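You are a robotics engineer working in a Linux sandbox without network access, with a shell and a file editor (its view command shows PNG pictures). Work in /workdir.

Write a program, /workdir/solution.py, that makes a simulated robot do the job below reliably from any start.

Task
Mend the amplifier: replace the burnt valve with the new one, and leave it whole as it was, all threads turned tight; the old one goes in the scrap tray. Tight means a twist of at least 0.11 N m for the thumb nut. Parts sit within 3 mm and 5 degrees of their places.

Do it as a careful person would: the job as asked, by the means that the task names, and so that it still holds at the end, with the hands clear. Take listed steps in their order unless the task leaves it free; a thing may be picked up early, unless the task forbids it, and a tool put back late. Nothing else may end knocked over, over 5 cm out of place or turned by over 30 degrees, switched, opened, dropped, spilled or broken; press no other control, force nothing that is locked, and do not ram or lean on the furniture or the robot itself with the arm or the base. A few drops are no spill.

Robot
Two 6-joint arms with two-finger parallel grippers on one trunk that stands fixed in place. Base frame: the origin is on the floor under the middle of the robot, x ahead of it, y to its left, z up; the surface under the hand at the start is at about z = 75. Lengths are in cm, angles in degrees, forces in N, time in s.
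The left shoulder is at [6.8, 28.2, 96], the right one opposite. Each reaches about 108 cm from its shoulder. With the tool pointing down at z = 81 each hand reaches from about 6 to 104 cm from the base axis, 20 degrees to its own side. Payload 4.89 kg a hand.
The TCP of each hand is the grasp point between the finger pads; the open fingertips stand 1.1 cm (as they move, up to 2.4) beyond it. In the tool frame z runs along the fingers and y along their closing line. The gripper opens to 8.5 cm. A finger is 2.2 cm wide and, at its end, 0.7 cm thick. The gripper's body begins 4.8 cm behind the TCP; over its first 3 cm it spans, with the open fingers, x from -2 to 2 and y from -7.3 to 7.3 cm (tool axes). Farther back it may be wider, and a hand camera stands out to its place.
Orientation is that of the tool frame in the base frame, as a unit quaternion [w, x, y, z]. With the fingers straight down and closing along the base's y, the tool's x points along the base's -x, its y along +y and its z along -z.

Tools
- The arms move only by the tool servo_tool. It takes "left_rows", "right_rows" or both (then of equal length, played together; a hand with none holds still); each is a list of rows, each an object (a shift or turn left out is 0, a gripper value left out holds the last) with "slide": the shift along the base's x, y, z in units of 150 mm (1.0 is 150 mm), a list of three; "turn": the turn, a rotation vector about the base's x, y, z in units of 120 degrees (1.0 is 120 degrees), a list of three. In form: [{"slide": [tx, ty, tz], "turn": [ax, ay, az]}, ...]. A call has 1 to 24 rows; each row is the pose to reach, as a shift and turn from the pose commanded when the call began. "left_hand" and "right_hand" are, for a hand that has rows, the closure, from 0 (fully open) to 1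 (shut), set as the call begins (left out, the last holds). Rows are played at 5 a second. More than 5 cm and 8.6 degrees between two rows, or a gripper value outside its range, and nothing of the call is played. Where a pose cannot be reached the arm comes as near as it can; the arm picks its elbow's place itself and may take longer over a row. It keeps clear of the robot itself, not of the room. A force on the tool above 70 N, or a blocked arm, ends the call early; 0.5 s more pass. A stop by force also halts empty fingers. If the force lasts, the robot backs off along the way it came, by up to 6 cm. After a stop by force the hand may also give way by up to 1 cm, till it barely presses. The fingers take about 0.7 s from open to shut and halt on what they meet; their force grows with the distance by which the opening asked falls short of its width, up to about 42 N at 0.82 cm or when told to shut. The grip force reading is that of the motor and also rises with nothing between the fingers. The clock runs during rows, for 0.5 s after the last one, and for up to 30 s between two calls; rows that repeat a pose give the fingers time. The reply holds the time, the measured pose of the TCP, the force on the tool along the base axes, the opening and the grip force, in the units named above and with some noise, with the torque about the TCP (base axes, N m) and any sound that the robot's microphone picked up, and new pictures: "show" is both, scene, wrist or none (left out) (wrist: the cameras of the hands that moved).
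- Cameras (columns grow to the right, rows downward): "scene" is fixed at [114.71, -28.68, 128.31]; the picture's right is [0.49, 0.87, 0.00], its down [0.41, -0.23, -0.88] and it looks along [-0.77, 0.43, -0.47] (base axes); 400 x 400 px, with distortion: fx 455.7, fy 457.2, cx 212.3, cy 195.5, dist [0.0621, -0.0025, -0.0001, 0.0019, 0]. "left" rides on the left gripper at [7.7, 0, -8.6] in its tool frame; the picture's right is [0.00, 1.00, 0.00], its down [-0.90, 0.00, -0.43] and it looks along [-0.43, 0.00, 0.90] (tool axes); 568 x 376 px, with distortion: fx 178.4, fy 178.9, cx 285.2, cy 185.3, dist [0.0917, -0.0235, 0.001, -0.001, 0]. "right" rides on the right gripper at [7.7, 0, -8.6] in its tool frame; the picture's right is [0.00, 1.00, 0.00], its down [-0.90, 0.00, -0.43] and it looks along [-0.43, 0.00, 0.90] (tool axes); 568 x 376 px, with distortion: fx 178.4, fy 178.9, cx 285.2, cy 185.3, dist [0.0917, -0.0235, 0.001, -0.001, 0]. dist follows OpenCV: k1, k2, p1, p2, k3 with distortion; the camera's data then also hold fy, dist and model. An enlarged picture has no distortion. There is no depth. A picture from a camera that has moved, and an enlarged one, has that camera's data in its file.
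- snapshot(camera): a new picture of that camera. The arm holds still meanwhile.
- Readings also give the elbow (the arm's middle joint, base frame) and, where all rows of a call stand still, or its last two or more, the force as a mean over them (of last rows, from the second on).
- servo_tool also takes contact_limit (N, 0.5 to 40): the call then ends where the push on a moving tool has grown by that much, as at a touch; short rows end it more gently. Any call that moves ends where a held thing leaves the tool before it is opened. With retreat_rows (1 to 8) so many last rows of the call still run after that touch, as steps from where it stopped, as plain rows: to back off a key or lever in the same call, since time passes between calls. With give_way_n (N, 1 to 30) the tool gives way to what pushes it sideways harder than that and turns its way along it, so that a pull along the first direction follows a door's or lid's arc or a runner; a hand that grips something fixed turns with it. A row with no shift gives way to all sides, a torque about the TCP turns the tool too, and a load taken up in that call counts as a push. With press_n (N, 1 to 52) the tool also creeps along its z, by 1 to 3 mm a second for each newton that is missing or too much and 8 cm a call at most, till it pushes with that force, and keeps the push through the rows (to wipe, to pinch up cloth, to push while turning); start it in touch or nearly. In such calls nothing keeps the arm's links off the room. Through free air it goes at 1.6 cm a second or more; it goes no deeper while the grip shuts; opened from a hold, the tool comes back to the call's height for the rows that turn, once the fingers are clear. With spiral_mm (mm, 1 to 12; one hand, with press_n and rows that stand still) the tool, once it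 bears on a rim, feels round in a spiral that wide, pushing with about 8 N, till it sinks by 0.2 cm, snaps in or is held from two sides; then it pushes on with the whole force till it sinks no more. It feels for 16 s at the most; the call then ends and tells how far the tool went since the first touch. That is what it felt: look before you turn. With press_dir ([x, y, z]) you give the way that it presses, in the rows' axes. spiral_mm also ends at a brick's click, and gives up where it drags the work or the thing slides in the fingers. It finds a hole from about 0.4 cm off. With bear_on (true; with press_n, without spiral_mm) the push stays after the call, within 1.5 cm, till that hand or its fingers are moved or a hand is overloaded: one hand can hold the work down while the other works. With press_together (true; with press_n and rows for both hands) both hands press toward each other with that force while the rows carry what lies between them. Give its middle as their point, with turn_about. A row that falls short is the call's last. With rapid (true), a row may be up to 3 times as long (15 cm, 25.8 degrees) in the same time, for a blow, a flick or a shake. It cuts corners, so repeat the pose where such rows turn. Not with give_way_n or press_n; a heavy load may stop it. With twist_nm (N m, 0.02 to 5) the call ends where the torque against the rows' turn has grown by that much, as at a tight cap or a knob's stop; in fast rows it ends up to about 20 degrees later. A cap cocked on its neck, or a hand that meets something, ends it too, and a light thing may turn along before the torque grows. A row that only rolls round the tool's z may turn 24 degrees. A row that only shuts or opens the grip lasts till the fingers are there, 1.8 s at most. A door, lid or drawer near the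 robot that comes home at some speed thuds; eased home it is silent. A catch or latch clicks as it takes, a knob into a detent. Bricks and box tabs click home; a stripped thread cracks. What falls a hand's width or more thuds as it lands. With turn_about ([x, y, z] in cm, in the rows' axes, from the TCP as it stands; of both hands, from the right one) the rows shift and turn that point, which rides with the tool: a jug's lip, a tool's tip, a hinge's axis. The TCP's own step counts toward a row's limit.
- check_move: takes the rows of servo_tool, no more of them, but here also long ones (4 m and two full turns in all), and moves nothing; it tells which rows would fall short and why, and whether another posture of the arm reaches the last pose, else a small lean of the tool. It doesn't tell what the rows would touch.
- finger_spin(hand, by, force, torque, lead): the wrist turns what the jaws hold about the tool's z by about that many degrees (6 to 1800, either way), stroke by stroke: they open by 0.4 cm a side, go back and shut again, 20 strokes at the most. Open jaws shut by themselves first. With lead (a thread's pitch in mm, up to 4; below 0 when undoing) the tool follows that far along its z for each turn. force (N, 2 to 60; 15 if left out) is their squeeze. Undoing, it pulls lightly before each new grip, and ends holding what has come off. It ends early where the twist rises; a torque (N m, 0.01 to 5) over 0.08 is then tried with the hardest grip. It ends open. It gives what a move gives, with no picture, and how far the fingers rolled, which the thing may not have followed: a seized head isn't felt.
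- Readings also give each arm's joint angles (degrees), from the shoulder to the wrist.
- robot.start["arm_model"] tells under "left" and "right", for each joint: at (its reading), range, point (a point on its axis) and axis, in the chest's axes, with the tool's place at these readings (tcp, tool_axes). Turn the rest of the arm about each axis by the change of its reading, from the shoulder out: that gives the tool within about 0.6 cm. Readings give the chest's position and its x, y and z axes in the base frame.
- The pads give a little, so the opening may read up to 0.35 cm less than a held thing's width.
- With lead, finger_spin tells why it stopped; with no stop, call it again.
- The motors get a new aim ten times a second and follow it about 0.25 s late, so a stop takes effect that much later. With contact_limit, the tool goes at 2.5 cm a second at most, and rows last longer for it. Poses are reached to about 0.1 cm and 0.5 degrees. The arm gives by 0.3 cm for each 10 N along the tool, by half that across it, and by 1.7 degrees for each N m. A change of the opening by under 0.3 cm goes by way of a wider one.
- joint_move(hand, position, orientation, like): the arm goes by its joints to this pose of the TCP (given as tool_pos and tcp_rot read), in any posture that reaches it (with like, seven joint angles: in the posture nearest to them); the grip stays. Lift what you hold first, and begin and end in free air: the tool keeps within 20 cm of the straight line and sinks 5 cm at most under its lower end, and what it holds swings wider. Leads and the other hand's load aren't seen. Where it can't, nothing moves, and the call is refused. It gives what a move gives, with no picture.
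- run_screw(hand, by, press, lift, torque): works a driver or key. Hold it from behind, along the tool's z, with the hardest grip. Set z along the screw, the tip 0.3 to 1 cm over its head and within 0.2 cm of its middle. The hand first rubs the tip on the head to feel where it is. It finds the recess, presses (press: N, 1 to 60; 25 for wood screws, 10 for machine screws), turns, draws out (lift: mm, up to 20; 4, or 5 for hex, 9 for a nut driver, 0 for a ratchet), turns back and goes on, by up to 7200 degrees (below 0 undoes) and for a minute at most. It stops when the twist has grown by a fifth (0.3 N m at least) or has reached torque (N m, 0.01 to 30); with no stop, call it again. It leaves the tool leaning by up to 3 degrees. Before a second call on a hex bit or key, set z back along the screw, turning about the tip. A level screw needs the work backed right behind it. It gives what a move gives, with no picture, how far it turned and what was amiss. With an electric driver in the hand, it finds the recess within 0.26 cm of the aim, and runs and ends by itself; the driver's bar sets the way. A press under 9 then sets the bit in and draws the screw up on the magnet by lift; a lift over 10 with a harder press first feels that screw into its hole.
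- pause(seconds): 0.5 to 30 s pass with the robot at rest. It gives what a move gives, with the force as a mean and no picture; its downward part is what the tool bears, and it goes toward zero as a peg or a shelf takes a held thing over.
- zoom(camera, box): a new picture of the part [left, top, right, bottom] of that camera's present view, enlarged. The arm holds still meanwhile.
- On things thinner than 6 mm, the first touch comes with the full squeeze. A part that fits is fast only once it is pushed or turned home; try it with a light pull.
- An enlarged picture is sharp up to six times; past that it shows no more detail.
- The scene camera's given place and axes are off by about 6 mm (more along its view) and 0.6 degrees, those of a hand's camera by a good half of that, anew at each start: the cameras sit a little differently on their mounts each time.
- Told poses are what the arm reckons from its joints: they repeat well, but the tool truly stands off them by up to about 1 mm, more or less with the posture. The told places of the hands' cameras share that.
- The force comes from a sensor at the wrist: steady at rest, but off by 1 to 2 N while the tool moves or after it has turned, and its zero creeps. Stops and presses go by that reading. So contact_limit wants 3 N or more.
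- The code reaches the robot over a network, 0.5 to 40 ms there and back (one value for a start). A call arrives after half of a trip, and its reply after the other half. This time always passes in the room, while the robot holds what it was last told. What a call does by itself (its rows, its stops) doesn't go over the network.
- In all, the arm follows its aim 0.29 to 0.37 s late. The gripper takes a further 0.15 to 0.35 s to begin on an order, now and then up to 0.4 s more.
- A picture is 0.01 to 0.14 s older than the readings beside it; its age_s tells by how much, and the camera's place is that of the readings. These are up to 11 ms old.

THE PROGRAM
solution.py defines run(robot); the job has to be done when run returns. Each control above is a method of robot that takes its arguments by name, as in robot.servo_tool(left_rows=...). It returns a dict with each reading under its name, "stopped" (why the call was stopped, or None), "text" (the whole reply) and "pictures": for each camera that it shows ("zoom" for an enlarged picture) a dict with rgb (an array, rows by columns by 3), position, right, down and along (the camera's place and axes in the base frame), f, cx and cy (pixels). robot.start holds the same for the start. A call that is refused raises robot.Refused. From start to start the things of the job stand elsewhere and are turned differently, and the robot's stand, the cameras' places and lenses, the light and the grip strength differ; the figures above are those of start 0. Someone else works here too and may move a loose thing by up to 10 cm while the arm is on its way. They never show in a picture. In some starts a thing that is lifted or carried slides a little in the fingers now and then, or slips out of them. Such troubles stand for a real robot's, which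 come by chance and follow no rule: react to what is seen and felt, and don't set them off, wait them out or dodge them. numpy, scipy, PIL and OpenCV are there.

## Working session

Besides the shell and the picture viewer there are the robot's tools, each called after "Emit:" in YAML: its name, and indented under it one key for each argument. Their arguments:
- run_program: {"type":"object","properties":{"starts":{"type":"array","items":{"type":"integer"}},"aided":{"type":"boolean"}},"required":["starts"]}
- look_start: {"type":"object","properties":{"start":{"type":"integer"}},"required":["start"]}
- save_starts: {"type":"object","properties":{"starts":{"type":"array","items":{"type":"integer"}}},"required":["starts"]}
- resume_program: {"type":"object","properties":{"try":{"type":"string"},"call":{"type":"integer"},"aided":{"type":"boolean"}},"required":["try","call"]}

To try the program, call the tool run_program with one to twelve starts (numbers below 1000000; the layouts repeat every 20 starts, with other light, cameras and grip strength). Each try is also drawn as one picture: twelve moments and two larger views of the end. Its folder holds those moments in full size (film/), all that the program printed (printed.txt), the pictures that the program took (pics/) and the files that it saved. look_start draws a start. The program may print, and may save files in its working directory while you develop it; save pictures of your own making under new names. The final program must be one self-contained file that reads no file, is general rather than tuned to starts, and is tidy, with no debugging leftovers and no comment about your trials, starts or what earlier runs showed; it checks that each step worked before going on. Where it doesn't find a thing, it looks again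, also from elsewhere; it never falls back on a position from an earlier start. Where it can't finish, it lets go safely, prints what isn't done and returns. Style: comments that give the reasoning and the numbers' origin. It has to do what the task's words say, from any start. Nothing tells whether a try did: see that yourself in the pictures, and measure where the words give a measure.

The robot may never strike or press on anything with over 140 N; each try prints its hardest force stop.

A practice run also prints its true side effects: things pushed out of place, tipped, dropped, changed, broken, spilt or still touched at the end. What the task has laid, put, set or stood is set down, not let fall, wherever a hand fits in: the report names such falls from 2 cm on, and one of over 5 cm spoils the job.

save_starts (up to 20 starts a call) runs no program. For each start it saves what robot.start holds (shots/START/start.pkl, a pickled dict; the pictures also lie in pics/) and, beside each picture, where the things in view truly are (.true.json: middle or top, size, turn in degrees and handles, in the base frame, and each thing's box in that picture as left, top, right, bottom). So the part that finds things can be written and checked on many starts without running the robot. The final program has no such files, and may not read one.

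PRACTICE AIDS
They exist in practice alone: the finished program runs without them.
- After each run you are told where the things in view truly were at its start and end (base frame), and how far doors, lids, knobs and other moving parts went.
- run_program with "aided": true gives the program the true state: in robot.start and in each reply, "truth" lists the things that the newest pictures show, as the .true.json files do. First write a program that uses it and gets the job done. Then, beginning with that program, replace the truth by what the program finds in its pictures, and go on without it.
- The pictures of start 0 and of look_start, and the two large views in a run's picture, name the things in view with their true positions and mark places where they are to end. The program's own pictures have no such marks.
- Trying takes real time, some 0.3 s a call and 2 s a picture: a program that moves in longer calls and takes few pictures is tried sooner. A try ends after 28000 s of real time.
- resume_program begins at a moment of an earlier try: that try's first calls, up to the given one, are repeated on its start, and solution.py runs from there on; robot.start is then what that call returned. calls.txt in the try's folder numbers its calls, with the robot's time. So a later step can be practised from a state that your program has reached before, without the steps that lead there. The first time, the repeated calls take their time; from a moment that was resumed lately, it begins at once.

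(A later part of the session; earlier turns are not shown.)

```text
nut on {'name': 'thumb nut', 'centre': [61.0, 21.5, 89.2], 'size': [2.2, 2.2, 1.5], 'yaw': 55.0, 'tilt': 0, 'foot_top_z': [88.5, 90.0]}
nut 6 {'name': 'thumb nut', 'centre': [61.0, 21.5, 88.7], 'size': [2.2, 2.2, 1.5], 'yaw': 41.0, 'tilt': 0, 'foot_top_z': [88.0, 89.5]}
nut on {'name': 'thumb nut', 'centre': [60.9, 4.5, 89.5], 'size': [2.2, 2.2, 1.5], 'yaw': 63.0, 'tilt': 0, 'foot_top_z': [88.7, 90.3]}
nut 7 {'name': 'thumb nut', 'centre': [61.0, 4.5, 88.7], 'size': [2.2, 2.2, 1.5], 'yaw': 52.0, 'tilt': 0, 'foot_top_z': [88.0, 89.5]}

start 5: the program ran to its end; ended at 313 s after 190 calls; force stops 0; side effects: none; picture: runs/015_start5/film.png
truly, at the start (base frame, cm): valve guard middle [66.0, 13.0, 87.2], turned -90.0 degrees; new valve middle [59.6, 0.6, 77.8], turned 40.0 degrees; power valve middle [66.0, 17.4, 83.1], turned -90.0 degrees; power valve middle [66.0, 8.6, 83.1], turned -90.0 degrees; screening can middle [66.0, 13.0, 82.7], turned -90.0 degrees; thumb nut middle [66.0, 21.5, 88.7], turned -90.0 degrees; thumb nut middle [66.0, 4.5, 88.7], turned -90.0 degrees; burnt valve middle [66.0, 13.0, 82.2], turned -90.0 degrees; scrap top [70.0, -7.0, 75.4], turned -90.0 degrees; scrap tray middle [70.0, -7.0, 76.4], turned -90.0 degrees; amplifier middle [69.0, 13.0, 81.9], turned -90.0 degrees; guitar pick middle [81.9, -6.9, 75.1], turned -90.0 degrees
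truly, at the end (base frame, cm): valve guard middle [61.9, 43.0, 75.7], turned -91.0 degrees; new valve middle [66.0, 13.0, 82.2], turned -50.0 degrees; power valve middle [66.0, 17.4, 83.1], turned -90.0 degrees; power valve middle [66.0, 8.6, 83.1], turned -90.0 degrees; screening can middle [66.0, 13.0, 82.7], turned -90.0 degrees; thumb nut middle [58.0, 21.0, 75.7], turned -104.0 degrees; thumb nut middle [58.0, 6.0, 75.7], turned -81.0 degrees; burnt valve middle [69.9, -7.5, 76.5], turned -89.0 degrees; scrap top [70.0, -7.0, 75.4], turned -90.0 degrees; valve holder middle [70.0, 30.0, 76.2], turned -90.0 degrees; marker middle [80.8, 34.8, 75.7], turned -86.0 degrees; drive middle [86.8, 44.0, 80.8], turned -90.0 degrees; pen middle [80.9, 55.4, 75.4], turned -93.0 degrees; copy button middle [87.5, 56.2, 80.5], slid to -0.0 (shut 0.0, open 0.2); drive middle [91.0, 44.0, 80.8], turned -90.0 degrees; charger switch middle [85.7, 28.6, 78.0], turned to -12.0 degrees (shut -12.0, open 12.0)
truly, parts that move: charger switch turns from -12 (shut) to 12 (open) degrees: -12 at the start, -12 to -12 on the way, -12 at the end; copy button slides from 0 (shut) to 2 (open) mm: -0 at the start, -0 to -0 on the way, -0 at the end
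SLID release valve guard t=195.3 by [ 0.02 -0.04  0.39] tilt=0 w=6.51 at [61.98 42.99 77.22]
SLID release burnt valve t=244.6 by [ 0.81 -0.5   0.56] tilt=90 w=3.57 at [67.82 -7.   78.92]
burnt {'name': 'burnt valve', 'centre': [69.9, -7.5, 76.5], 'size': [2.1, 2.1, 5.7], 'yaw': -89.0, 'tilt': 90, 'foot_top_z': [75.0, 77.9]} [70. -7.  0.]
new {'name': 'new valve', 'centre': [66.0, 13.0, 82.2], 'size': [2.1, 2.1, 5.7], 'yaw': -50.0, 'tilt': 0, 'foot_top_z': [79.3, 85.0]}
can {'name': 'screening can', 'centre': [66.0, 13.0, 82.7], 'size': [3.0, 3.0, 7.0], 'yaw': -90.0, 'tilt': 0, 'foot_top_z': [79.2, 86.2]}
STOP 311.2 stopped in row 6 (left hand): the held thing left the tool; the commanded pose is now the measured one [61.81 42.98 94.06] [ 0.3 -0.2 -0.7] 3.63 valve guard
SLID stop valve guard t=311.2 by [-8.000e-02  1.000e-02  1.649e+01] tilt=0 w=3.63 at [61.81 42.98 94.06]
  lies {'name': 'valve guard', 'centre': [61.9, 43.0, 75.7], 'size': [20.0, 4.4, 1.5], 'yaw': -91.0, 'tilt': 0, 'foot_top_z': [75.0, 76.5]}

start 6: the program ran to its end; ended at 512 s after 280 calls; force stops 0; side effects: none; picture: runs/015_start6/film.png
truly, at the start (base frame, cm): valve guard middle [76.0, 18.0, 87.2], turned -90.0 degrees; new valve middle [84.8, 34.7, 77.8], turned -50.0 degrees; power valve middle [76.0, 22.4, 83.1], turned -90.0 degrees; power valve middle [76.0, 13.6, 83.1], turned -90.0 degrees; screening can middle [76.0, 18.0, 82.7], turned -90.0 degrees; thumb nut middle [76.0, 26.5, 88.7], turned -90.0 degrees; thumb nut middle [76.0, 9.5, 88.7], turned -90.0 degrees; burnt valve middle [76.0, 18.0, 82.2], turned -90.0 degrees; scrap top [74.9, -0.4, 75.4], turned 135.0 degrees; valve holder middle [80.0, 35.0, 76.2], turned -90.0 degrees; scrap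 tray middle [74.9, -0.4, 76.4], turned 135.0 degrees; amplifier middle [79.0, 18.0, 81.9], turned -90.0 degrees; marker middle [90.8, 39.8, 75.7], turned -86.0 degrees
truly, at the end (base frame, cm): valve guard middle [75.9, 18.1, 87.2], turned -90.0 degrees; new valve middle [76.0, 18.0, 82.2], turned -50.0 degrees; power valve middle [76.0, 22.4, 83.1], turned -90.0 degrees; power valve middle [76.0, 13.6, 83.1], turned -90.0 degrees; screening can middle [76.0, 18.0, 82.7], turned -90.0 degrees; thumb nut middle [76.0, 26.5, 88.7], turned 28.0 degrees; thumb nut middle [76.0, 9.5, 88.7], turned 30.0 degrees; burnt valve middle [74.8, -0.6, 76.5], turned -89.0 degrees; scrap top [74.9, -0.4, 75.4], turned 135.0 degrees
truly, parts that move: charger switch turns from -12 (shut) to 12 (open) degrees: -12 at the start, -12 to -12 on the way, -12 at the end; second spring contact slides from 0 (shut) to 4 (open) mm: -0 at the start, -0 to -0 on the way, -0 at the end; copy button slides from 0 (shut) to 2 (open) mm: -0 at the start, -0 to -0 on the way, -0 at the end
SLID release burnt valve t=257.2 by [ 0.82 -0.3   0.57] tilt=90 w=3.65 at [72.71 -0.37 78.77]
burnt {'name': 'burnt valve', 'centre': [74.8, -0.6, 76.5], 'size': [2.1, 2.1, 5.7], 'yaw': -89.0, 'tilt': 90, 'foot_top_z': [75.1, 77.8]} [74.9 -0.4  0. ]
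new {'name': 'new valve', 'centre': [76.0, 18.0, 82.2], 'size': [2.1, 2.1, 5.7], 'yaw': -50.0, 'tilt': 0, 'foot_top_z': [79.3, 85.0]}
can {'name': 'screening can', 'centre': [76.0, 18.0, 82.7], 'size': [3.0, 3.0, 7.0], 'yaw': -90.0, 'tilt': 0, 'foot_top_z': [79.2, 86.2]}
guard {'name': 'valve guard', 'centre': [75.9, 18.1, 87.2], 'size': [20.0, 4.4, 1.5], 'yaw': -90.0, 'tilt': 0, 'foot_top_z': [86.5, 88.0]}
nut on {'name': 'thumb nut', 'centre': [76.0, 26.5, 89.2], 'size': [2.2, 2.2, 1.5], 'yaw': 58.0, 'tilt': 0, 'foot_top_z': [88.5, 90.0]}
nut 6 {'name': 'thumb nut', 'centre': [76.0, 26.5, 88.7], 'size': [2.2, 2.2, 1.5], 'yaw': 28.0, 'tilt': 0, 'foot_top_z': [88.0, 89.5]}
nut on {'name': 'thumb nut', 'centre': [76.0, 9.5, 89.2], 'size': [2.2, 2.2, 1.5], 'yaw': 59.0, 'tilt': 0, 'foot_top_z': [88.5, 90.0]}
nut 6 {'name': 'thumb nut', 'centre': [76.0, 9.5, 88.7], 'size': [2.2, 2.2, 1.5], 'yaw': 30.0, 'tilt': 0, 'foot_top_z': [88.0, 89.5]}

start 7: the program ran to its end; ended at 549 s after 299 calls; force stops 0; side effects: none; picture: runs/015_start7/film.png
truly, at the start (base frame, cm): valve guard middle [66.0, -2.0, 87.2], turned -90.0 degrees; new valve middle [58.4, -7.2, 77.8], turned -124.0 degrees; power valve middle [66.0, 2.4, 83.1], turned -90.0 degrees; power valve middle [66.0, -6.4, 83.1], turned -90.0 degrees; screening can middle [66.0, -2.0, 82.7], turned -90.0 degrees; thumb nut middle [66.0, 6.5, 88.7], turned -90.0 degrees; thumb nut middle [66.0, -10.5, 88.7], turned -90.0 degrees; burnt valve middle [66.0, -2.0, 82.2], turned -90.0 degrees; scrap top [70.0, -22.0, 75.4], turned -90.0 degrees; valve holder middle [70.0, 15.0, 76.2], turned -90.0 degrees; scrap tray middle [70.0, -22.0, 76.4], turned -90.0 degrees; amplifier middle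 [69.0, -2.0, 81.9], turned -90.0 degrees
truly, at the end (base frame, cm): valve guard middle [67.4, 34.8, 75.7], turned -104.0 degrees; new valve middle [66.0, -2.0, 82.2], turned 146.0 degrees; power valve middle [66.0, 2.4, 83.1], turned -90.0 degrees; power valve middle [66.0, -6.4, 83.1], turned -90.0 degrees; screening can middle [66.0, -2.0, 82.7], turned -101.0 degrees; thumb nut middle [66.0, 6.5, 88.8], turned 87.0 degrees; thumb nut middle [66.0, -10.5, 88.8], turned 111.0 degrees; burnt valve middle [69.6, -21.6, 76.5], turned 91.0 degrees; scrap top [70.0, -22.0, 75.4], turned -90.0 degrees
truly, parts that move: charger switch turns from -12 (shut) to 12 (open) degrees: -12 at the start, -12 to -12 on the way, -12 at the end; copy button slides from 0 (shut) to 2 (open) mm: -0 at the start, -0 to -0 on the way, -0 at the end; second spring contact slides from 0 (shut) to 4 (open) mm: -0 at the start, -0 to -0 on the way, -0 at the end
SLID move valve guard t=193.1 by [0.05 0.05 0.41] tilt=0 w=4.41 at [65.96 -2.01 93.98]
SLID release burnt valve t=259.2 by [0.93 0.4  0.41] tilt=90 w=3.65 at [ 67.8  -21.94  78.81]
burnt {'name': 'burnt valve', 'centre': [69.6, -21.6, 76.5], 'size': [2.1, 2.1, 5.7], 'yaw': 91.0, 'tilt': 90, 'foot_top_z': [75.4, 77.5]} [ 70. -22.   0.]
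new {'name': 'new valve', 'centre': [66.0, -2.0, 82.2], 'size': [2.1, 2.1, 5.7], 'yaw': 146.0, 'tilt': 1, 'foot_top_z': [79.3, 85.0]}
can {'name': 'screening can', 'centre': [66.0, -2.0, 82.7], 'size': [3.0, 3.0, 7.0], 'yaw': -101.0, 'tilt': 0, 'foot_top_z': [79.2, 86.2]}
MOVED t=326.3 valve guard by [6.7 7.  0. ] yaw -90.0->-102.0 tilt 0 L=[61.88 27.88 78.21]
SLID move valve guard t=329.4 by [-0.11 -0.06 15.22] tilt=0 w=3.61 at [61.89 27.88 93.97]
SLID move valve guard t=332.2 by [29.94 -3.88  0.19] tilt=0 w=3.61 at [65.96 -2.06 94.01]
SLID move valve guard t=337.1 by [24.55  1.04 -1.96] tilt=0 w=3.61 at [ 64.8  -26.5   92.24]
SLID feel valve guard t=338.4 by [-0.    0.01  1.3 ] tilt=0 w=3.61 at [ 64.65 -26.37  93.95]
guard {'name': 'valve guard', 'centre': [67.4, 34.8, 75.7], 'size': [20.0, 4.4, 1.5], 'yaw': -104.0, 'tilt': 0, 'foot_top_z': [75.0, 76.5]}
nut on {'name': 'thumb nut', 'centre': [66.0, 6.5, 89.2], 'size': [2.2, 2.2, 1.5], 'yaw': 65.0, 'tilt': 0, 'foot_top_z': [88.5, 90.0]}
nut 7 {'name': 'thumb nut', 'centre': [66.0, 6.5, 88.8], 'size': [2.2, 2.2, 1.5], 'yaw': 87.0, 'tilt': 0, 'foot_top_z': [88.0, 89.5]}
nut on {'name': 'thumb nut', 'centre': [65.9, -10.4, 89.6], 'size': [2.2, 2.2, 1.5], 'yaw': 58.0, 'tilt': 0, 'foot_top_z': [88.9, 90.4]}
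nut 8 {'name': 'thumb nut', 'centre': [66.0, -10.5, 88.8], 'size': [2.2, 2.2, 1.5], 'yaw': 111.0, 'tilt': 0, 'foot_top_z': [88.0, 89.5]}

start 8: the program ran to its end; ended at 541 s after 287 calls; force stops 0; side effects: none; picture: runs/015_start8/film.png
truly, at the start (base frame, cm): valve guard middle [61.0, 3.0, 87.2], turned -90.0 degrees; new valve middle [58.4, 19.2, 77.8], turned -108.0 degrees; power valve middle [61.0, 7.4, 83.1], turned -90.0 degrees; power valve middle [61.0, -1.4, 83.1], turned -90.0 degrees; screening can middle [61.0, 3.0, 82.7], turned -90.0 degrees; thumb nut middle [61.0, 11.5, 88.7], turned -90.0 degrees; thumb nut middle [61.0, -5.5, 88.7], turned -90.0 degrees; burnt valve middle [61.0, 3.0, 82.2], turned -90.0 degrees; scrap top [65.0, -17.0, 75.4], turned -90.0 degrees; valve holder middle [65.0, 20.0, 76.2], turned -90.0 degrees; amplifier middle [64.0, 3.0, 81.9], turned -90.0 degrees; scrap tray middle [65.0, -17.0, 76.4], turned -90.0 degrees; marker middle [75.8, 24.8, 75.7], turned -86.0 degrees; charger switch middle [80.7, 18.6, 78.0], turned to -12.0 degrees (shut -12.0, open 12.0); drive middle [81.8, 34.0, 80.8], turned -90.0 degrees
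truly, at the end (base frame, cm): valve guard middle [61.0, 3.0, 87.2], turned -90.0 degrees; new valve middle [61.0, 3.0, 82.1], turned -107.0 degrees; power valve middle [61.0, 7.4, 83.1], turned -90.0 degrees; power valve middle [61.0, -1.4, 83.1], turned -90.0 degrees; screening can middle [61.0, 3.0, 82.8], turned -90.0 degrees; thumb nut middle [61.0, 11.5, 88.7], turned 62.0 degrees; thumb nut middle [61.0, -5.5, 88.7], turned 23.0 degrees; burnt valve middle [64.9, -16.9, 76.5], turned -91.0 degrees; scrap top [65.0, -17.0, 75.4], turned -90.0 degrees
truly, parts that move: charger switch turns from -12 (shut) to 12 (open) degrees: -12 at the start, -12 to -12 on the way, -12 at the end; second spring contact slides from 0 (shut) to 4 (open) mm: -0 at the start, -0 to -0 on the way, -0 at the end; copy button slides from 0 (shut) to 2 (open) mm: -0 at the start, -0 to -0 on the way, -0 at the end
SLID release valve guard t=207.5 by [-0.  -0.   0.4] tilt=0 w=6.52 at [55.04 35.02 77.25]
SLID release burnt valve t=268.0 by [0.81 0.1  0.58] tilt=90 w=3.64 at [ 62.81 -16.99  78.95]
burnt {'name': 'burnt valve', 'centre': [64.9, -16.9, 76.5], 'size': [2.1, 2.1, 5.7], 'yaw': -91.0, 'tilt': 90, 'foot_top_z': [75.3, 77.6]} [ 65. -17.   0.]
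new {'name': 'new valve', 'centre': [61.0, 3.0, 82.1], 'size': [2.1, 2.1, 5.7], 'yaw': -107.0, 'tilt': 0, 'foot_top_z': [79.3, 85.0]}
can {'name': 'screening can', 'centre': [60.8, 2.8, 83.5], 'size': [3.0, 3.0, 7.0], 'yaw': -90.0, 'tilt': 2, 'foot_top_z': [79.9, 87.0]}
guard {'name': 'valve guard', 'centre': [61.0, 3.0, 87.2], 'size': [20.0, 4.4, 1.5], 'yaw': -90.0, 'tilt': 0, 'foot_top_z': [86.5, 88.0]}
nut on {'name': 'thumb nut', 'centre': [61.0, 11.5, 89.4], 'size': [2.2, 2.2, 1.5], 'yaw': 61.0, 'tilt': 0, 'foot_top_z': [88.7, 90.2]}
MOVED t=433.8 screening can by [ 0.3  0.2 -0.5] yaw -89.0->-89.0 tilt 2 L=[61.03 11.53 91.07]
nut 7 {'name': 'thumb nut', 'centre': [61.0, 11.5, 88.7], 'size': [2.2, 2.2, 1.5], 'yaw': 62.0, 'tilt': 0, 'foot_top_z': [88.0, 89.5]}
nut on {'name': 'thumb nut', 'centre': [61.0, -5.5, 89.2], 'size': [2.2, 2.2, 1.5], 'yaw': 57.0, 'tilt': 0, 'foot_top_z': [88.5, 90.0]}
nut 6 {'name': 'thumb nut', 'centre': [61.0, -5.5, 88.7], 'size': [2.2, 2.2, 1.5], 'yaw': 23.0, 'tilt': 0, 'foot_top_z': [88.0, 89.5]}

start 9: the program ran to its end; ended at 210 s after 106 calls; force stops 1, the hardest at 105 N; side effects: va amp was pushed out of place; va holder was pushed out of place; va can is still touched; va guard is still touched; picture: runs/015_start9/film.png
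truly, at the start (base frame, cm): valve guard middle [66.0, -2.0, 87.2], turned -90.0 degrees; new valve middle [58.1, 8.3, 77.8], turned 4.0 degrees; power valve middle [66.0, 2.4, 83.1], turned -90.0 degrees; power valve middle [66.0, -6.4, 83.1], turned -90.0 degrees; screening can middle [66.0, -2.0, 82.7], turned -90.0 degrees; thumb nut middle [66.0, 6.5, 88.7], turned -90.0 degrees; thumb nut middle [66.0, -10.5, 88.7], turned -90.0 degrees; burnt valve middle [66.0, -2.0, 82.2], turned -90.0 degrees; scrap top [65.9, -19.4, 75.4], turned -22.0 degrees; scrap tray middle [65.9, -19.4, 76.4], turned -22.0 degrees; valve holder middle [70.0, 15.0, 76.2], turned -90.0 degrees; guitar pick middle [81.9, -21.9, 75.1], turned -90.0 degrees; guitar pick middle [86.3, -26.5, 75.1], turned -40.0 degrees; marker middle [80.8, 19.8, 75.7], turned -86.0 degrees; drive middle [86.8, 29.0, 80.8], turned -90.0 degrees; tin lid middle [85.0, -14.0, 77.8], turned -90.0 degrees
truly, at the end (base frame, cm): valve guard middle [61.8, 26.3, 87.7], turned -93.0 degrees; new valve middle [58.1, 8.3, 77.8], turned 6.0 degrees; power valve middle [62.1, 30.6, 83.1], turned -88.0 degrees; power valve middle [62.4, 21.8, 83.1], turned -88.0 degrees; screening can middle [62.3, 25.8, 83.1], turned -88.0 degrees; thumb nut middle [58.0, 2.0, 75.7], turned -85.0 degrees; thumb nut middle [64.1, 19.0, 79.9], turned 53.0 degrees; burnt valve middle [62.3, 26.1, 82.2], turned -88.0 degrees; scrap top [65.9, -19.4, 75.4], turned -22.0 degrees; amplifier middle [65.3, 26.3, 81.9], turned -88.0 degrees; valve holder middle [68.8, 39.3, 76.2], turned -106.0 degrees; marker middle [80.8, 19.8, 75.7], turned -86.0 degrees; pen middle [80.9, 40.4, 75.4], turned -93.0 degrees; drive middle [86.8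, 29.0, 80.8], turned -90.0 degrees; charger switch middle [85.7, 13.6, 78.0], turned to -12.0 degrees (shut -12.0, open 12.0); drive rack middle [91.0, 29.0, 76.5], turned -90.0 degrees
truly, parts that move: charger switch turns from -12 (shut) to 12 (open) degrees: -12 at the start, -12 to -12 on the way, -12 at the end
by [ 3.9  2.3 -4.9] yaw 35.0->75.0 tilt 62 L=[ 57.95 -11.09  84.36]
MOVED t=186.3 nut1 by [-2.8 -1.4 -4.4] yaw 75.0->49.0 tilt 0 L=[ 58.01 -11.06  83.91]
MOVED t=187.8 valve guard by [-0.5 -0.1 -1.8] yaw -90.0->-97.0 tilt 25 L=[ 58.   -11.06  94.9 ]
MOVED t=201.4 screening can by [-0.4 -0.2  0. ] yaw -89.0->-85.0 tilt 0 L=[65.16 -1.6  93.19]
MOVED t=201.4 burnt valve by [-0.5 -0.2  0. ] yaw -91.0->-88.0 tilt 0 L=[65.16 -1.6  93.19]
MOVED t=201.4 amplifier by [-0.5  0.   0. ] yaw -91.0->-88.0 tilt 0 L=[65.16 -1.6  93.19]
MOVED t=202.8 screening can by [-0.1 -0.3  0.2] yaw -85.0->-85.0 tilt 1 L=[65.07 -1.95 93.82]
SLID move valve guard t=202.8 by [0.24 0.06 0.41] tilt=43 w=4.49 at [65.07 -1.95 93.82]
MOVED t=205.8 screening can by [-3.1 28.2  0.4] yaw -85.0->-85.0 tilt 4 L=[62.   27.22 94.46]
MOVED t=205.8 nut0 by [ 5.9 16.   5.3] yaw -85.0->52.0 tilt 4 L=[62.   27.22 94.46]
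MOVED t=205.8 burnt valve by [-3.1 28.1  0.4] yaw -87.0->-88.0 tilt 4 L=[62.   27.22 94.46]
MOVED t=205.8 amplifier by [-3.1 28.   0.4] yaw -87.0->-88.0 tilt 4 L=[62.   27.22 94.46]
MOVED t=205.8 valve holder by [-1.2 23.   0. ] yaw -90.0->-109.0 tilt 0 L=[62.   27.22 94.46]
MOVED t=206.6 screening can by [0.  0.3 0.3] yaw -85.0->-85.0 tilt 6 L=[61.99 27.79 94.46]
MOVED t=206.6 nut1 by [-9.1 11.9 -4.3] yaw 53.0->-85.0 tilt 0 L=[61.99 27.79 94.46]
MOVED t=206.6 nut0 by [0.  0.3 0.7] yaw 52.0->52.0 tilt 6 L=[61.99 27.79 94.46]
MOVED t=206.6 burnt valve by [0.  0.3 0.4] yaw -88.0->-88.0 tilt 6 L=[61.99 27.79 94.46]
MOVED t=206.6 amplifier by [0.  0.3 0.4] yaw -88.0->-88.0 tilt 6 L=[61.99 27.79 94.46]
MOVED t=208.3 screening can by [ 0.2 -0.3 -0.7] yaw -85.0->-93.0 tilt 6 L=[62.18 28.31 84.48]
MOVED t=208.3 nut0 by [ 0.2  0.7 -1.8] yaw 52.0->53.0 tilt 0 L=[62.18 28.31 84.48]
MOVED t=208.3 burnt valve by [ 0.2  0.1 -0.9] yaw -88.0->-88.0 tilt 2 L=[62.18 28.31 84.48]
MOVED t=208.3 amplifier by [ 0.2  0.2 -1. ] yaw -88.0->-88.0 tilt 0 L=[62.18 28.31 84.48]
MOVED t=208.3 valve holder by [0.  1.2 0. ] yaw -108.0->-106.0 tilt 0 L=[62.18 28.31 84.48]
STOP 208.3 stopped in row 5 (left hand): the force on the tool passed its limit at 105 N (the readings are from after the stop); the commanded pose is now the measured one [62.18 28.31 84.48] [-5.5 -0.1  4.9] 4.9 valve guard
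SLID stop valve guard t=208.3 by [-2.35 -0.32 -4.47] tilt=31 w=4.9 at [62.18 28.31 84.48]
  lies {'name': 'valve guard', 'centre': [61.8, 26.3, 87.7], 'size': [20.0, 4.4, 1.5], 'yaw': -93.0, 'tilt': 31, 'foot_top_z': [85.9, 89.5]}

start 10: the program ran to its end; ended at 588 s after 308 calls; force stops 0; side effects: va amp was pushed out of place; picture: runs/015_start10/film.png
truly, at the start (base frame, cm): valve guard middle [71.0, 13.0, 87.2], turned -90.0 degrees; new valve middle [72.2, 36.6, 77.8], turned -133.0 degrees; power valve middle [71.0, 17.4, 83.1], turned -90.0 degrees; power valve middle [71.0, 8.6, 83.1], turned -90.0 degrees; screening can middle [71.0, 13.0, 82.7], turned -90.0 degrees; thumb nut middle [71.0, 21.5, 88.7], turned -90.0 degrees; thumb nut middle [71.0, 4.5, 88.7], turned -90.0 degrees; burnt valve middle [71.0, 13.0, 82.2], turned -90.0 degrees; scrap top [69.2, -4.3, 75.4], turned -17.0 degrees; scrap tray middle [69.2, -4.3, 76.4], turned -17.0 degrees
truly, at the end (base frame, cm): valve guard middle [65.9, 13.3, 87.2], turned -57.0 degrees; new valve middle [65.9, 13.2, 82.2], turned -101.0 degrees; power valve middle [63.6, 16.9, 83.1], turned -57.0 degrees; power valve middle [68.3, 9.5, 83.1], turned -57.0 degrees; screening can middle [65.9, 13.2, 82.7], turned -57.0 degrees; thumb nut middle [100.7, 17.8, 75.7], turned -115.0 degrees; thumb nut middle [74.4, 2.6, 75.7], turned 10.0 degrees; burnt valve middle [68.9, -4.1, 76.5], turned 89.0 degrees; scrap top [69.2, -4.4, 75.4], turned -18.0 degrees
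truly, parts that move: charger switch turns from -12 (shut) to 12 (open) degrees: -12 at the start, -12 to -12 on the way, -12 at the end; copy button slides from 0 (shut) to 2 (open) mm: -0 at the start, -0 to -0 on the way, -0 at the end; second spring contact slides from 0 (shut) to 4 (open) mm: -0 at the start, -0 to -0 on the way, -0 at the end
7.0->-90.0 tilt 0 L=[63.2  21.19 85.2 ]
MOVED t=95.5 screening can by [-1.   0.9 -1.6] yaw -87.0->-90.0 tilt 0 L=[63.2  21.19 85.2 ]
MOVED t=95.5 nut0 by [16.7 -2.5 -5.3] yaw 151.0->-115.0 tilt 180 L=[63.2  21.19 85.2 ]
MOVED t=95.5 nut1 by [-2.3  1.2 -1.1] yaw -87.0->-90.0 tilt 0 L=[63.2  21.19 85.2 ]
MOVED t=95.5 burnt valve by [-0.9  0.9 -1.6] yaw -87.0->-90.0 tilt 0 L=[63.2  21.19 85.2 ]
MOVED t=95.5 amplifier by [-0.9  0.7 -1.2] yaw -87.0->-90.0 tilt 0 L=[63.2  21.19 85.2 ]
SLID release nut1 t=188.3 by [-0.11 -0.91  1.59] tilt=0 w=3.43 at [63.03  4.03 79.11]
SLID release valve guard t=210.2 by [-0.   -0.    0.31] tilt=0 w=6.53 at [65.03 42.99 77.21]
SLID release burnt valve t=262.1 by [0.82 0.2  0.57] tilt=90 w=3.64 at [67.   -4.24 78.89]
burnt {'name': 'burnt valve', 'centre': [68.9, -4.1, 76.5], 'size': [2.1, 2.1, 5.7], 'yaw': 89.0, 'tilt': 90, 'foot_top_z': [75.2, 77.7]} [69.2 -4.3  0. ]
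new {'name': 'new valve', 'centre': [70.4, 13.7, 82.2], 'size': [2.1, 2.1, 5.7], 'yaw': -134.0, 'tilt': 0, 'foot_top_z': [79.3, 85.0]}
can {'name': 'screening can', 'centre': [70.4, 13.7, 82.7], 'size': [3.0, 3.0, 7.0], 'yaw': -89.0, 'tilt': 0, 'foot_top_z': [79.2, 86.2]}
guard {'name': 'valve guard', 'centre': [70.3, 13.7, 87.2], 'size': [20.0, 4.4, 1.5], 'yaw': -90.0, 'tilt': 0, 'foot_top_z': [86.5, 88.0]}
SLID move nut0 t=354.4 by [ 0.07 -0.05  8.42] tilt=180 w=1.43 at [94.92 18.69 86.  ]
MOVED t=357.4 valve guard by [-4.6 -0.1  0.1] yaw -90.0->-60.0 tilt 3 L=[65.21 23.23 86.15]
MOVED t=357.4 new valve by [-4.5 -0.1  0. ] yaw -134.0->-104.0 tilt 0 L=[65.21 23.23 86.15]
MOVED t=357.4 screening can by [-4.5 -0.1  0. ] yaw -89.0->-59.0 tilt 0 L=[65.21 23.23 86.15]
MOVED t=357.4 amplifier by [-5.   1.4  0.1] yaw -90.0->-60.0 tilt 0 L=[65.21 23.23 86.15]
SLID move nut0 t=358.9 by [-24.92  -3.25   8.35] tilt=180 w=1.43 at [69.83 22.07 93.79]
SLID feel nut0 t=375.2 by [91.75 -9.82 11.14] tilt=180 w=1.43 at [ 39.04  26.32 106.85]
nut on {'name': 'thumb nut', 'centre': [100.7, 17.8, 75.7], 'size': [2.2, 2.2, 1.5], 'yaw': -115.0, 'tilt': 180, 'foot_top_z': [75.0, 76.5]}
nut 8 {'name': 'thumb nut', 'centre': [100.7, 17.8, 75.7], 'size': [2.2, 2.2, 1.5], 'yaw': -115.0, 'tilt': 180, 'foot_top_z': [75.0, 76.5]}
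nut on {'name': 'thumb nut', 'centre': [70.4, 5.2, 89.6], 'size': [2.2, 2.2, 1.5], 'yaw': 79.0, 'tilt': 4, 'foot_top_z': [88.7, 90.5]}
nut 8 {'name': 'thumb nut', 'centre': [74.4, 2.6, 75.7], 'size': [2.2, 2.2, 1.5], 'yaw': 10.0, 'tilt': 0, 'foot_top_z': [75.0, 76.5]}

start 11: the program ran to its end; ended at 541 s after 282 calls; force stops 0; side effects: none; picture: runs/015_start11/film.png
truly, at the start (base frame, cm): valve guard middle [76.0, 13.0, 87.2], turned -90.0 degrees; new valve middle [66.9, 21.3, 77.8], turned 157.0 degrees; power valve middle [76.0, 17.4, 83.1], turned -90.0 degrees; power valve middle [76.0, 8.6, 83.1], turned -90.0 degrees; screening can middle [76.0, 13.0, 82.7], turned -90.0 degrees; thumb nut middle [76.0, 21.5, 88.7], turned -90.0 degrees; thumb nut middle [76.0, 4.5, 88.7], turned -90.0 degrees; burnt valve middle [76.0, 13.0, 82.2], turned -90.0 degrees; scrap top [75.2, -5.0, 75.4], turned -19.0 degrees; valve holder middle [80.0, 30.0, 76.2], turned -90.0 degrees; scrap tray middle [75.2, -5.0, 76.4], turned -19.0 degrees; amplifier middle [79.0, 13.0, 81.9], turned -90.0 degrees; marker middle [90.8, 34.8, 75.7], turned -86.0 degrees
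truly, at the end (base frame, cm): valve guard middle [76.0, 13.0, 87.2], turned -90.0 degrees; new valve middle [76.0, 13.0, 82.2], turned 67.0 degrees; power valve middle [76.0, 17.4, 83.1], turned -90.0 degrees; power valve middle [76.0, 8.6, 83.1], turned -90.0 degrees; screening can middle [76.0, 13.0, 82.7], turned -90.0 degrees; thumb nut middle [76.0, 21.5, 88.7], turned 47.0 degrees; thumb nut middle [76.0, 4.5, 88.7], turned 48.0 degrees; burnt valve middle [74.9, -5.1, 76.5], turned -90.0 degrees; scrap top [75.2, -5.0, 75.4], turned -19.0 degrees
truly, parts that move: charger switch turns from -12 (shut) to 12 (open) degrees: -12 at the start, -12 to -12 on the way, -12 at the end; copy button slides from 0 (shut) to 2 (open) mm: -0 at the start, -0 to -0 on the way, -0 at the end; second spring contact slides from 0 (shut) to 4 (open) mm: -0 at the start, -0 to -0 on the way, -0 at the end
SLID release valve guard t=211.3 by [0.  0.  0.3] tilt=0 w=6.53 at [72.01 43.06 77.16]
SLID release burnt valve t=264.1 by [ 0.93 -0.1   0.41] tilt=90 w=3.64 at [73.01 -5.01 78.81]
burnt {'name': 'burnt valve', 'centre': [74.9, -5.1, 76.5], 'size': [2.1, 2.1, 5.7], 'yaw': -90.0, 'tilt': 90, 'foot_top_z': [75.4, 77.5]} [75.2 -5.   0. ]
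new {'name': 'new valve', 'centre': [76.0, 13.0, 82.2], 'size': [2.1, 2.1, 5.7], 'yaw': 67.0, 'tilt': 0, 'foot_top_z': [79.3, 85.0]}
can {'name': 'screening can', 'centre': [76.0, 13.0, 82.7], 'size': [3.0, 3.0, 7.0], 'yaw': -90.0, 'tilt': 0, 'foot_top_z': [79.2, 86.2]}
guard {'name': 'valve guard', 'centre': [76.0, 13.0, 87.2], 'size': [20.0, 4.4, 1.5], 'yaw': -90.0, 'tilt': 0, 'foot_top_z': [86.5, 88.0]}
nut on {'name': 'thumb nut', 'centre': [76.0, 21.5, 89.2], 'size': [2.2, 2.2, 1.5], 'yaw': 54.0, 'tilt': 0, 'foot_top_z': [88.5, 90.0]}
nut 6 {'name': 'thumb nut', 'centre': [76.0, 21.5, 88.7], 'size': [2.2, 2.2, 1.5], 'yaw': 47.0, 'tilt': 0, 'foot_top_z': [88.0, 89.5]}
nut on {'name': 'thumb nut', 'centre': [76.0, 4.5, 89.2], 'size': [2.2, 2.2, 1.5], 'yaw': 60.0, 'tilt': 0, 'foot_top_z': [88.5, 90.0]}
nut 6 {'name': 'thumb nut', 'centre': [76.0, 4.5, 88.7], 'size': [2.2, 2.2, 1.5], 'yaw': 48.0, 'tilt': 0, 'foot_top_z': [88.0, 89.5]}

start 12: the program ran to its end; ended at 547 s after 293 calls; force stops 0; side effects: none; picture: runs/015_start12/film.png
truly, at the start (base frame, cm): valve guard middle [61.0, 3.0, 87.2], turned -90.0 degrees; new valve middle [74.4, 10.7, 77.8], turned -113.0 degrees; power valve middle [61.0, 7.4, 83.1], turned -90.0 degrees; power valve middle [61.0, -1.4, 83.1], turned -90.0 degrees; screening can middle [61.0, 3.0, 82.7], turned -90.0 degrees; thumb nut middle [61.0, 11.5, 88.7], turned -90.0 degrees; thumb nut middle [61.0, -5.5, 88.7], turned -90.0 degrees; burnt valve middle [61.0, 3.0, 82.2], turned -90.0 degrees; scrap top [65.0, -17.0, 75.4], turned -90.0 degrees; valve holder middle [65.0, 20.0, 76.2], turned -90.0 degrees; amplifier middle [64.0, 3.0, 81.9], turned -90.0 degrees; scrap tray middle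 [65.0, -17.0, 76.4], turned -90.0 degrees; marker middle [75.8, 24.8, 75.7], turned -86.0 degrees; charger switch middle [80.7, 18.6, 78.0], turned to -12.0 degrees (shut -12.0, open 12.0); drive middle [81.8, 34.0, 80.8], turned -90.0 degrees
truly, at the end (base frame, cm): valve guard middle [61.0, 3.1, 87.2], turned -90.0 degrees; new valve middle [61.0, 3.0, 82.2], turned -23.0 degrees; power valve middle [61.0, 7.4, 83.1], turned -90.0 degrees; power valve middle [61.0, -1.4, 83.1], turned -90.0 degrees; screening can middle [61.0, 3.0, 82.7], turned -90.0 degrees; thumb nut middle [61.0, 11.5, 88.7], turned 34.0 degrees; thumb nut middle [61.0, -5.5, 88.7], turned 32.0 degrees; burnt valve middle [64.8, -17.0, 76.5], turned 90.0 degrees; scrap top [65.0, -17.0, 75.4], turned -90.0 degrees
truly, parts that move: charger switch turns from -12 (shut) to 12 (open) degrees: -12 at the start, -12 to -12 on the way, -12 at the end; second spring contact slides from 0 (shut) to 4 (open) mm: -0 at the start, -0 to -0 on the way, -0 at the end; copy button slides from 0 (shut) to 2 (open) mm: -0 at the start, -0 to -0 on the way, -0 at the end
SLID release valve guard t=204.9 by [-0.  -0.   0.4] tilt=0 w=6.51 at [57.01 32.98 77.21]
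SLID release burnt valve t=264.8 by [ 0.88 -0.    0.5 ] tilt=90 w=3.57 at [ 62.85 -16.94  78.89]
burnt {'name': 'burnt valve', 'centre': [64.8, -17.0, 76.5], 'size': [2.1, 2.1, 5.7], 'yaw': 90.0, 'tilt': 90, 'foot_top_z': [75.3, 77.6]} [ 65. -17.   0.]
new {'name': 'new valve', 'centre': [61.0, 3.0, 82.2], 'size': [2.1, 2.1, 5.7], 'yaw': -23.0, 'tilt': 0, 'foot_top_z': [79.3, 85.0]}
can {'name': 'screening can', 'centre': [61.0, 3.0, 82.7], 'size': [3.0, 3.0, 7.0], 'yaw': -90.0, 'tilt': 0, 'foot_top_z': [79.2, 86.2]}
guard {'name': 'valve guard', 'centre': [61.0, 3.1, 87.2], 'size': [20.0, 4.4, 1.5], 'yaw': -90.0, 'tilt': 0, 'foot_top_z': [86.5, 88.0]}
nut on {'name': 'thumb nut', 'centre': [61.0, 11.5, 89.2], 'size': [2.2, 2.2, 1.5], 'yaw': 62.0, 'tilt': 0, 'foot_top_z': [88.5, 90.0]}
nut 7 {'name': 'thumb nut', 'centre': [61.0, 11.5, 88.7], 'size': [2.2, 2.2, 1.5], 'yaw': 34.0, 'tilt': 0, 'foot_top_z': [88.0, 89.5]}
nut on {'name': 'thumb nut', 'centre': [61.0, -5.5, 89.2], 'size': [2.2, 2.2, 1.5], 'yaw': 60.0, 'tilt': 0, 'foot_top_z': [88.5, 90.0]}
nut 7 {'name': 'thumb nut', 'centre': [61.0, -5.5, 88.7], 'size': [2.2, 2.2, 1.5], 'yaw': 32.0, 'tilt': 0, 'foot_top_z': [88.0, 89.5]}
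```

```bash
cd /workdir; echo == 9; grep -v "inhand" runs/015_start9/events.txt | sed -n 1,24p | cut -c1-200; echo == 10; grep -v "inhand" runs/015_start10/events.txt | sed -n 1,22p | cut -c1-200; echo == 7; grep -B3 -A3 "^MOVED" runs/015_start7/events.txt | cut -c1-200
```

```text
== 9
  feel 12.0 None [66.04  6.51 90.56] [-0.2  0.2  0. ] []
spin 84.2 it has come off its thread and is still held 2.21 [66.    6.5  91.51]
park (4.5, np.float64(-8.0), np.float64(4.0))
  feel 91.9 stopped in row 1 (left hand): the force on the tool changed by as much as was asked; the commanded pose now lies on the row's line, as far along as the tool got [57.99  1.99 77.56] [ 0.3 -
  feel 103.4 None [ 65.98 -10.52  90.56] [-0.3 -0.2  0. ] []
spin 175.3 it has come off its thread and is still held 2.11 [ 65.96 -10.53  91.59]
park (0.5, np.float64(-8.0), np.float64(-9.0))
SLID move nut1 t=178.6 by [-1.52 -7.88  2.23] tilt=0 w=0.0 at [ 57.97 -11.    93.98]
  resync [ 0.03  0.12 -0.31]
SLID move nut1 t=181.1 by [ -0.09  -0.   -14.19] tilt=0 w=0.0 at [ 57.96 -11.12  79.8 ]
  feel 182.7 None [ 57.94 -11.12  77.38] [-0.6  0.   1.4] []
SLID feel nut1 t=182.7 by [-0.03  0.02 -2.44] tilt=0 w=0.0 at [ 57.94 -11.12  77.38]
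MOVED t=185.5 valve guard by [-0.3  0.2  2.5] yaw -90.0->-90.0 tilt 28 L=[ 57.95 -11.09  84.36]
MOVED t=185.5 nut1 by [ 3.9  2.3 -4.9] yaw 35.0->75.0 tilt 62 L=[ 57.95 -11.09  84.36]
  resync [-0.05 -0.09  0.36]
MOVED t=186.3 nut1 by [-2.8 -1.4 -4.4] yaw 75.0->49.0 tilt 0 L=[ 58.01 -11.06  83.91]
MOVED t=187.8 valve guard by [-0.5 -0.1 -1.8] yaw -90.0->-97.0 tilt 25 L=[ 58.   -11.06  94.9 ]
  feel 198.4 None [65.2  -1.96 88.35] [-0.4 -0.1 -0.3] []
MOVED t=201.4 screening can by [-0.4 -0.2  0. ] yaw -89.0->-85.0 tilt 0 L=[65.16 -1.6  93.19]
MOVED t=201.4 burnt valve by [-0.5 -0.2  0. ] yaw -91.0->-88.0 tilt 0 L=[65.16 -1.6  93.19]
MOVED t=201.4 amplifier by [-0.5  0.   0. ] yaw -91.0->-88.0 tilt 0 L=[65.16 -1.6  93.19]
  resync [-0.04  0.3  -0.81]
MOVED t=202.8 screening can by [-0.1 -0.3  0.2] yaw -85.0->-85.0 tilt 1 L=[65.07 -1.95 93.82]
SLID move valve guard t=202.8 by [0.24 0.06 0.41] tilt=43 w=4.49 at [65.07 -1.95 93.82]
== 10
  feel 12.2 None [70.99 21.52 90.57] [ 0.4 -0.6  0.3] []
spin 84.7 it has come off its thread and is still held 2.13 [71.07 21.61 91.58]
park (0.5, np.float64(-8.0), np.float64(8.0))
SLID move nut0 t=88.1 by [ 2.82 -7.13  0.73] tilt=90 w=0.0 at [63.02 20.99 94.04]
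SLID move nut0 t=89.8 by [ -0.02  -0.05 -14.49] tilt=90 w=0.0 at [63.01 20.98 79.51]
  feel 91.6 stopped in row 1 (left hand): the force on the tool changed by as much as was asked; the commanded pose now lies on the row's line, as far along as the tool got [62.99 21.05 77.39] [0.1 0.
SLID feel nut0 t=91.6 by [ 0.05  0.05 -2.16] tilt=90 w=0.0 at [62.99 21.05 77.39]
MOVED t=94.4 valve guard by [ 1.1 -0.5  2.2] yaw -90.0->-87.0 tilt 12 L=[62.79 20.83 82.89]
MOVED t=94.4 screening can by [ 0.4 -0.2  1.6] yaw -90.0->-87.0 tilt 9 L=[62.79 20.83 82.89]
MOVED t=94.4 nut0 by [13.6  0.3 -8.1] yaw -26.0->151.0 tilt 80 L=[62.79 20.83 82.89]
MOVED t=94.4 nut1 by [ 1.7 -0.5  1.1] yaw -90.0->-87.0 tilt 9 L=[62.79 20.83 82.89]
MOVED t=94.4 burnt valve by [ 0.3 -0.2  1.6] yaw -90.0->-87.0 tilt 9 L=[62.79 20.83 82.89]
MOVED t=94.4 amplifier by [0.3 0.  1.2] yaw -90.0->-87.0 tilt 9 L=[62.79 20.83 82.89]
  resync [-0.21 -0.17 -1.11]
MOVED t=95.5 valve guard by [-1.7  1.2 -2.2] yaw -87.0->-90.0 tilt 0 L=[63.2  21.19 85.2 ]
MOVED t=95.5 screening can by [-1.   0.9 -1.6] yaw -87.0->-90.0 tilt 0 L=[63.2  21.19 85.2 ]
MOVED t=95.5 nut0 by [16.7 -2.5 -5.3] yaw 151.0->-115.0 tilt 180 L=[63.2  21.19 85.2 ]
MOVED t=95.5 nut1 by [-2.3  1.2 -1.1] yaw -87.0->-90.0 tilt 0 L=[63.2  21.19 85.2 ]
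MOVED t=95.5 burnt valve by [-0.9  0.9 -1.6] yaw -87.0->-90.0 tilt 0 L=[63.2  21.19 85.2 ]
MOVED t=95.5 amplifier by [-0.9  0.7 -1.2] yaw -87.0->-90.0 tilt 0 L=[63.2  21.19 85.2 ]
  resync [0.2  0.17 1.11]
  feel 107.0 None [70.44  5.18 90.59] [-0.2  0.1  0.4] []
== 7
  inhand feel screening can t=314.8 rel=[-0.16 -0.13  3.45] tilt=0 yaw=-101.0 w=2.96
  inhand release screening can t=316.0 rel=[-0.16 -0.12  3.45] tilt=0 yaw=-101.0 w=5.02
can {'name': 'screening can', 'centre': [66.0, -2.0, 82.7], 'size': [3.0, 3.0, 7.0], 'yaw': -101.0, 'tilt': 0, 'foot_top_z': [79.2, 86.2]}
MOVED t=326.3 valve guard by [6.7 7.  0. ] yaw -90.0->-102.0 tilt 0 L=[61.88 27.88 78.21]
  feel 326.3 stopped in row 4 (left hand): the force on the tool changed by as much as was asked; the commanded pose now lies on the row's line, as far along as the tool got [61.88 27.88 78.21] [ 0.3 
  inhand grip valve guard t=327.6 rel=[6.92 5.48 3.12] tilt=0 yaw=-103.0 w=3.69
  inhand move valve guard t=329.4 rel=[ 6.81  5.42 18.34] tilt=0 yaw=-104.0 w=3.61
```

```bash
cd /workdir; cat > dev/lg.py <<'E'
import pickle,sys,numpy as np,cv2
def load(path):
    out=[]
    with open(path if path.endswith('.pkl') else f'/workdir/runs/{path}/log.pkl','rb') as f:
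        while True:
            try: out.append(pickle.load(f))
            except EOFError: break
    return out
def pic(d,cam=None):
    ps=d['pictures']; p=dict(ps[cam] if cam else list(ps.values())[0]); p['rgb']=cv2.imdecode(p['rgb'],1)
    for k in ('position','right','down','along'): p[k]=np.array(p[k],float)
    return p
if __name__=='__main__':
    L=load(sys.argv[1]); t0,t1=float(sys.argv[2]),float(sys.argv[3]); names=sys.argv[4:]
    for i,(n,tag,kw,d) in enumerate(L):
        if t0<=d['clock']<=t1:
            s='right' if 'right_rows' in kw or kw.get('hand')=='right' or kw.get('camera')=='right' else 'left'
            k={a:(len(b) if 'rows' in a else (round(b,2) if isinstance(b,float) else b)) for a,b in kw.items() if a not in('box','camera')}
            print(i,n[:5],tag,k,d['clock'],d[s+'_tool_pos'],'F',d[s+'_wrist_force'],'w',d[s+'_width'],'g',d[s+'_gripper_force'],(d['stopped'] or '')[:60],[l for l in d['text'].split('\n') if 'heard' in l],[(t['centre'],t['tilt']) for t in d.get('truth',[]) if t['name'] in names])
E
python3 dev/lg.py 015_start9 174 179 'thumb nut'; echo; python3 dev/lg.py 015_start10 84 89 'thumb nut'; echo; python3 dev/lg.py 015_start5 306 313 'valve guard'; echo;  python3 dev/lg.py 015_start7 189 196 'valve guard'
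```

```text
Traceback (most recent call last):
  File "/workdir/dev/lg.py", line 16, in <module>
    if t0<=d['clock']<=t1:
           ~^^^^^^^^^
KeyError: 'clock'
Traceback (most recent call last):
  File "/workdir/dev/lg.py", line 16, in <module>
    if t0<=d['clock']<=t1:
           ~^^^^^^^^^
KeyError: 'clock'
Traceback (most recent call last):
  File "/workdir/dev/lg.py", line 16, in <module>
    if t0<=d['clock']<=t1:
           ~^^^^^^^^^
KeyError: 'clock'
Traceback (most recent call last):
  File "/workdir/dev/lg.py", line 16, in <module>
    if t0<=d['clock']<=t1:
           ~^^^^^^^^^
KeyError: 'clock'
```

```bash
cd /workdir; sed -i "s/if t0<=d\['clock'\]<=t1:/if t0<=d.get('clock',-1)<=t1:/" dev/lg.py
python3 dev/lg.py 015_start9 174 179 'thumb nut'; echo; python3 dev/lg.py 015_start10 84 89 'thumb nut'; echo; python3 dev/lg.py 015_start5 306 313 'valve guard'; echo;  python3 dev/lg.py 015_start7 189 196 'valve guard'; python3 -c "
import sys; sys.path.insert(0,'dev')
from lg import *
L=load('015_start9'); print([ (n,list(d.keys())) for n,t,k,d in L if n=='zoom'][0])"
```

```text
73 finge  {'hand': 'left', 'by': -600, 'force': 30, 'lead': -0.8} 175.3 [65.96, -10.53, 91.59] F [3.2, -0.8, -13.7] w 2.11 g 40.8 it has come off its thread and is still held [] [([58.0, 2.0, 75.7], 0), ([66.0, -10.5, 89.7], 0)]
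74 servo  {'left_rows': 1} 176.1 [66.06, -10.45, 93.96] F [3.3, -0.8, -12.9] w 2.18 g 0.2  [] [([58.0, 2.0, 75.7], 0), ([66.1, -10.5, 91.4], 2)]
76 servo  {'left_rows': 5} 177.3 [66.06, -10.46, 93.99] F [2.9, -1.4, -12.2] w 0.0 g 32.8 stopped in row 4 (left hand): the held thing left the tool;  [] [([58.0, 2.0, 75.7], 0), ([66.0, -10.5, 89.2], 0)]
77 servo  {'left_rows': 3} 178.6 [57.97, -11.0, 93.98] F [2.8, -0.5, -11.6] w 0.0 g 33.2  [] [([58.0, 2.0, 75.7], 0), ([66.0, -10.5, 89.2], 0)]

33 finge  {'hand': 'left', 'by': -600, 'force': 30, 'lead': -0.8} 84.7 [71.07, 21.61, 91.58] F [-1.7, -21.4, -6.4] w 2.13 g 44.0 it has come off its thread and is still held [] [([71.0, 21.5, 89.7], 0), ([71.0, 4.5, 88.7], 0)]
34 servo  {'left_rows': 1} 85.6 [70.98, 21.53, 94.0] F [-1.5, -21.7, -6.0] w 2.16 g 0.0  [] [([70.9, 21.2, 89.8], 2), ([71.0, 4.5, 88.7], 0)]
36 servo  {'left_rows': 6} 86.8 [70.99, 21.53, 94.03] F [-0.7, -20.3, -5.6] w 0.0 g 35.2 stopped in row 4 (left hand): the held thing left the tool;  [] [([70.4, 20.0, 89.1], 90), ([71.0, 4.5, 88.7], 0)]
37 servo  {'left_rows': 3} 88.1 [63.02, 20.99, 94.04] F [-1.3, -19.8, -5.3] w 0.0 g 35.5  [] [([70.4, 20.0, 89.1], 90), ([71.0, 4.5, 88.7], 0)]

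184 servo  {'left_rows': 4, 'contact_limit': 5} 306.9 [61.88, 42.99, 77.67] F [0.4, 0.2, 0.1] w 6.55 g 0.0  [] [([61.9, 43.0, 75.7], 0)]
185 servo  {'left_rows': 1, 'left_hand': 0.58} 309.0 [61.89, 42.99, 77.67] F [0.3, 0.0, 0.0] w 4.41 g 25.0  [] [([61.9, 43.0, 75.8], 0)]
187 servo  {'left_rows': 6} 311.2 [61.81, 42.98, 94.06] F [0.3, -0.2, -0.7] w 3.63 g 0.1 stopped in row 6 (left hand): the held thing left the tool;  [] [([61.9, 43.0, 75.7], 0)]

88 servo  {'left_rows': 2, 'contact_limit': 5} 189.6 [65.99, -1.96, 88.35] F [0.3, 0.0, 0.1] w 6.57 g 0.0  [] [([66.0, -2.0, 87.2], 0)]
89 servo  {'left_rows': 1, 'left_hand': 0.58} 191.6 [66.01, -1.96, 88.37] F [0.4, -0.2, 0.1] w 4.41 g 31.2  [] [([65.9, -2.0, 87.3], 0)]
91 servo  {'left_rows': 4} 193.1 [65.96, -2.01, 93.98] F [-0.2, -0.6, -1.9] w 4.41 g 32.0  [] [([65.9, -2.0, 92.5], 0)]
93 servo  {'left_rows': 11} 195.9 [61.93, 28.02, 94.0] F [0.1, -0.8, -1.5] w 4.41 g 31.5  [] [([61.9, 28.0, 92.5], 0)]
('zoom', ['stopped', 'text', '4.05 times; it has an f, cx and cy of its own', 'truth', 'pictures'])
```

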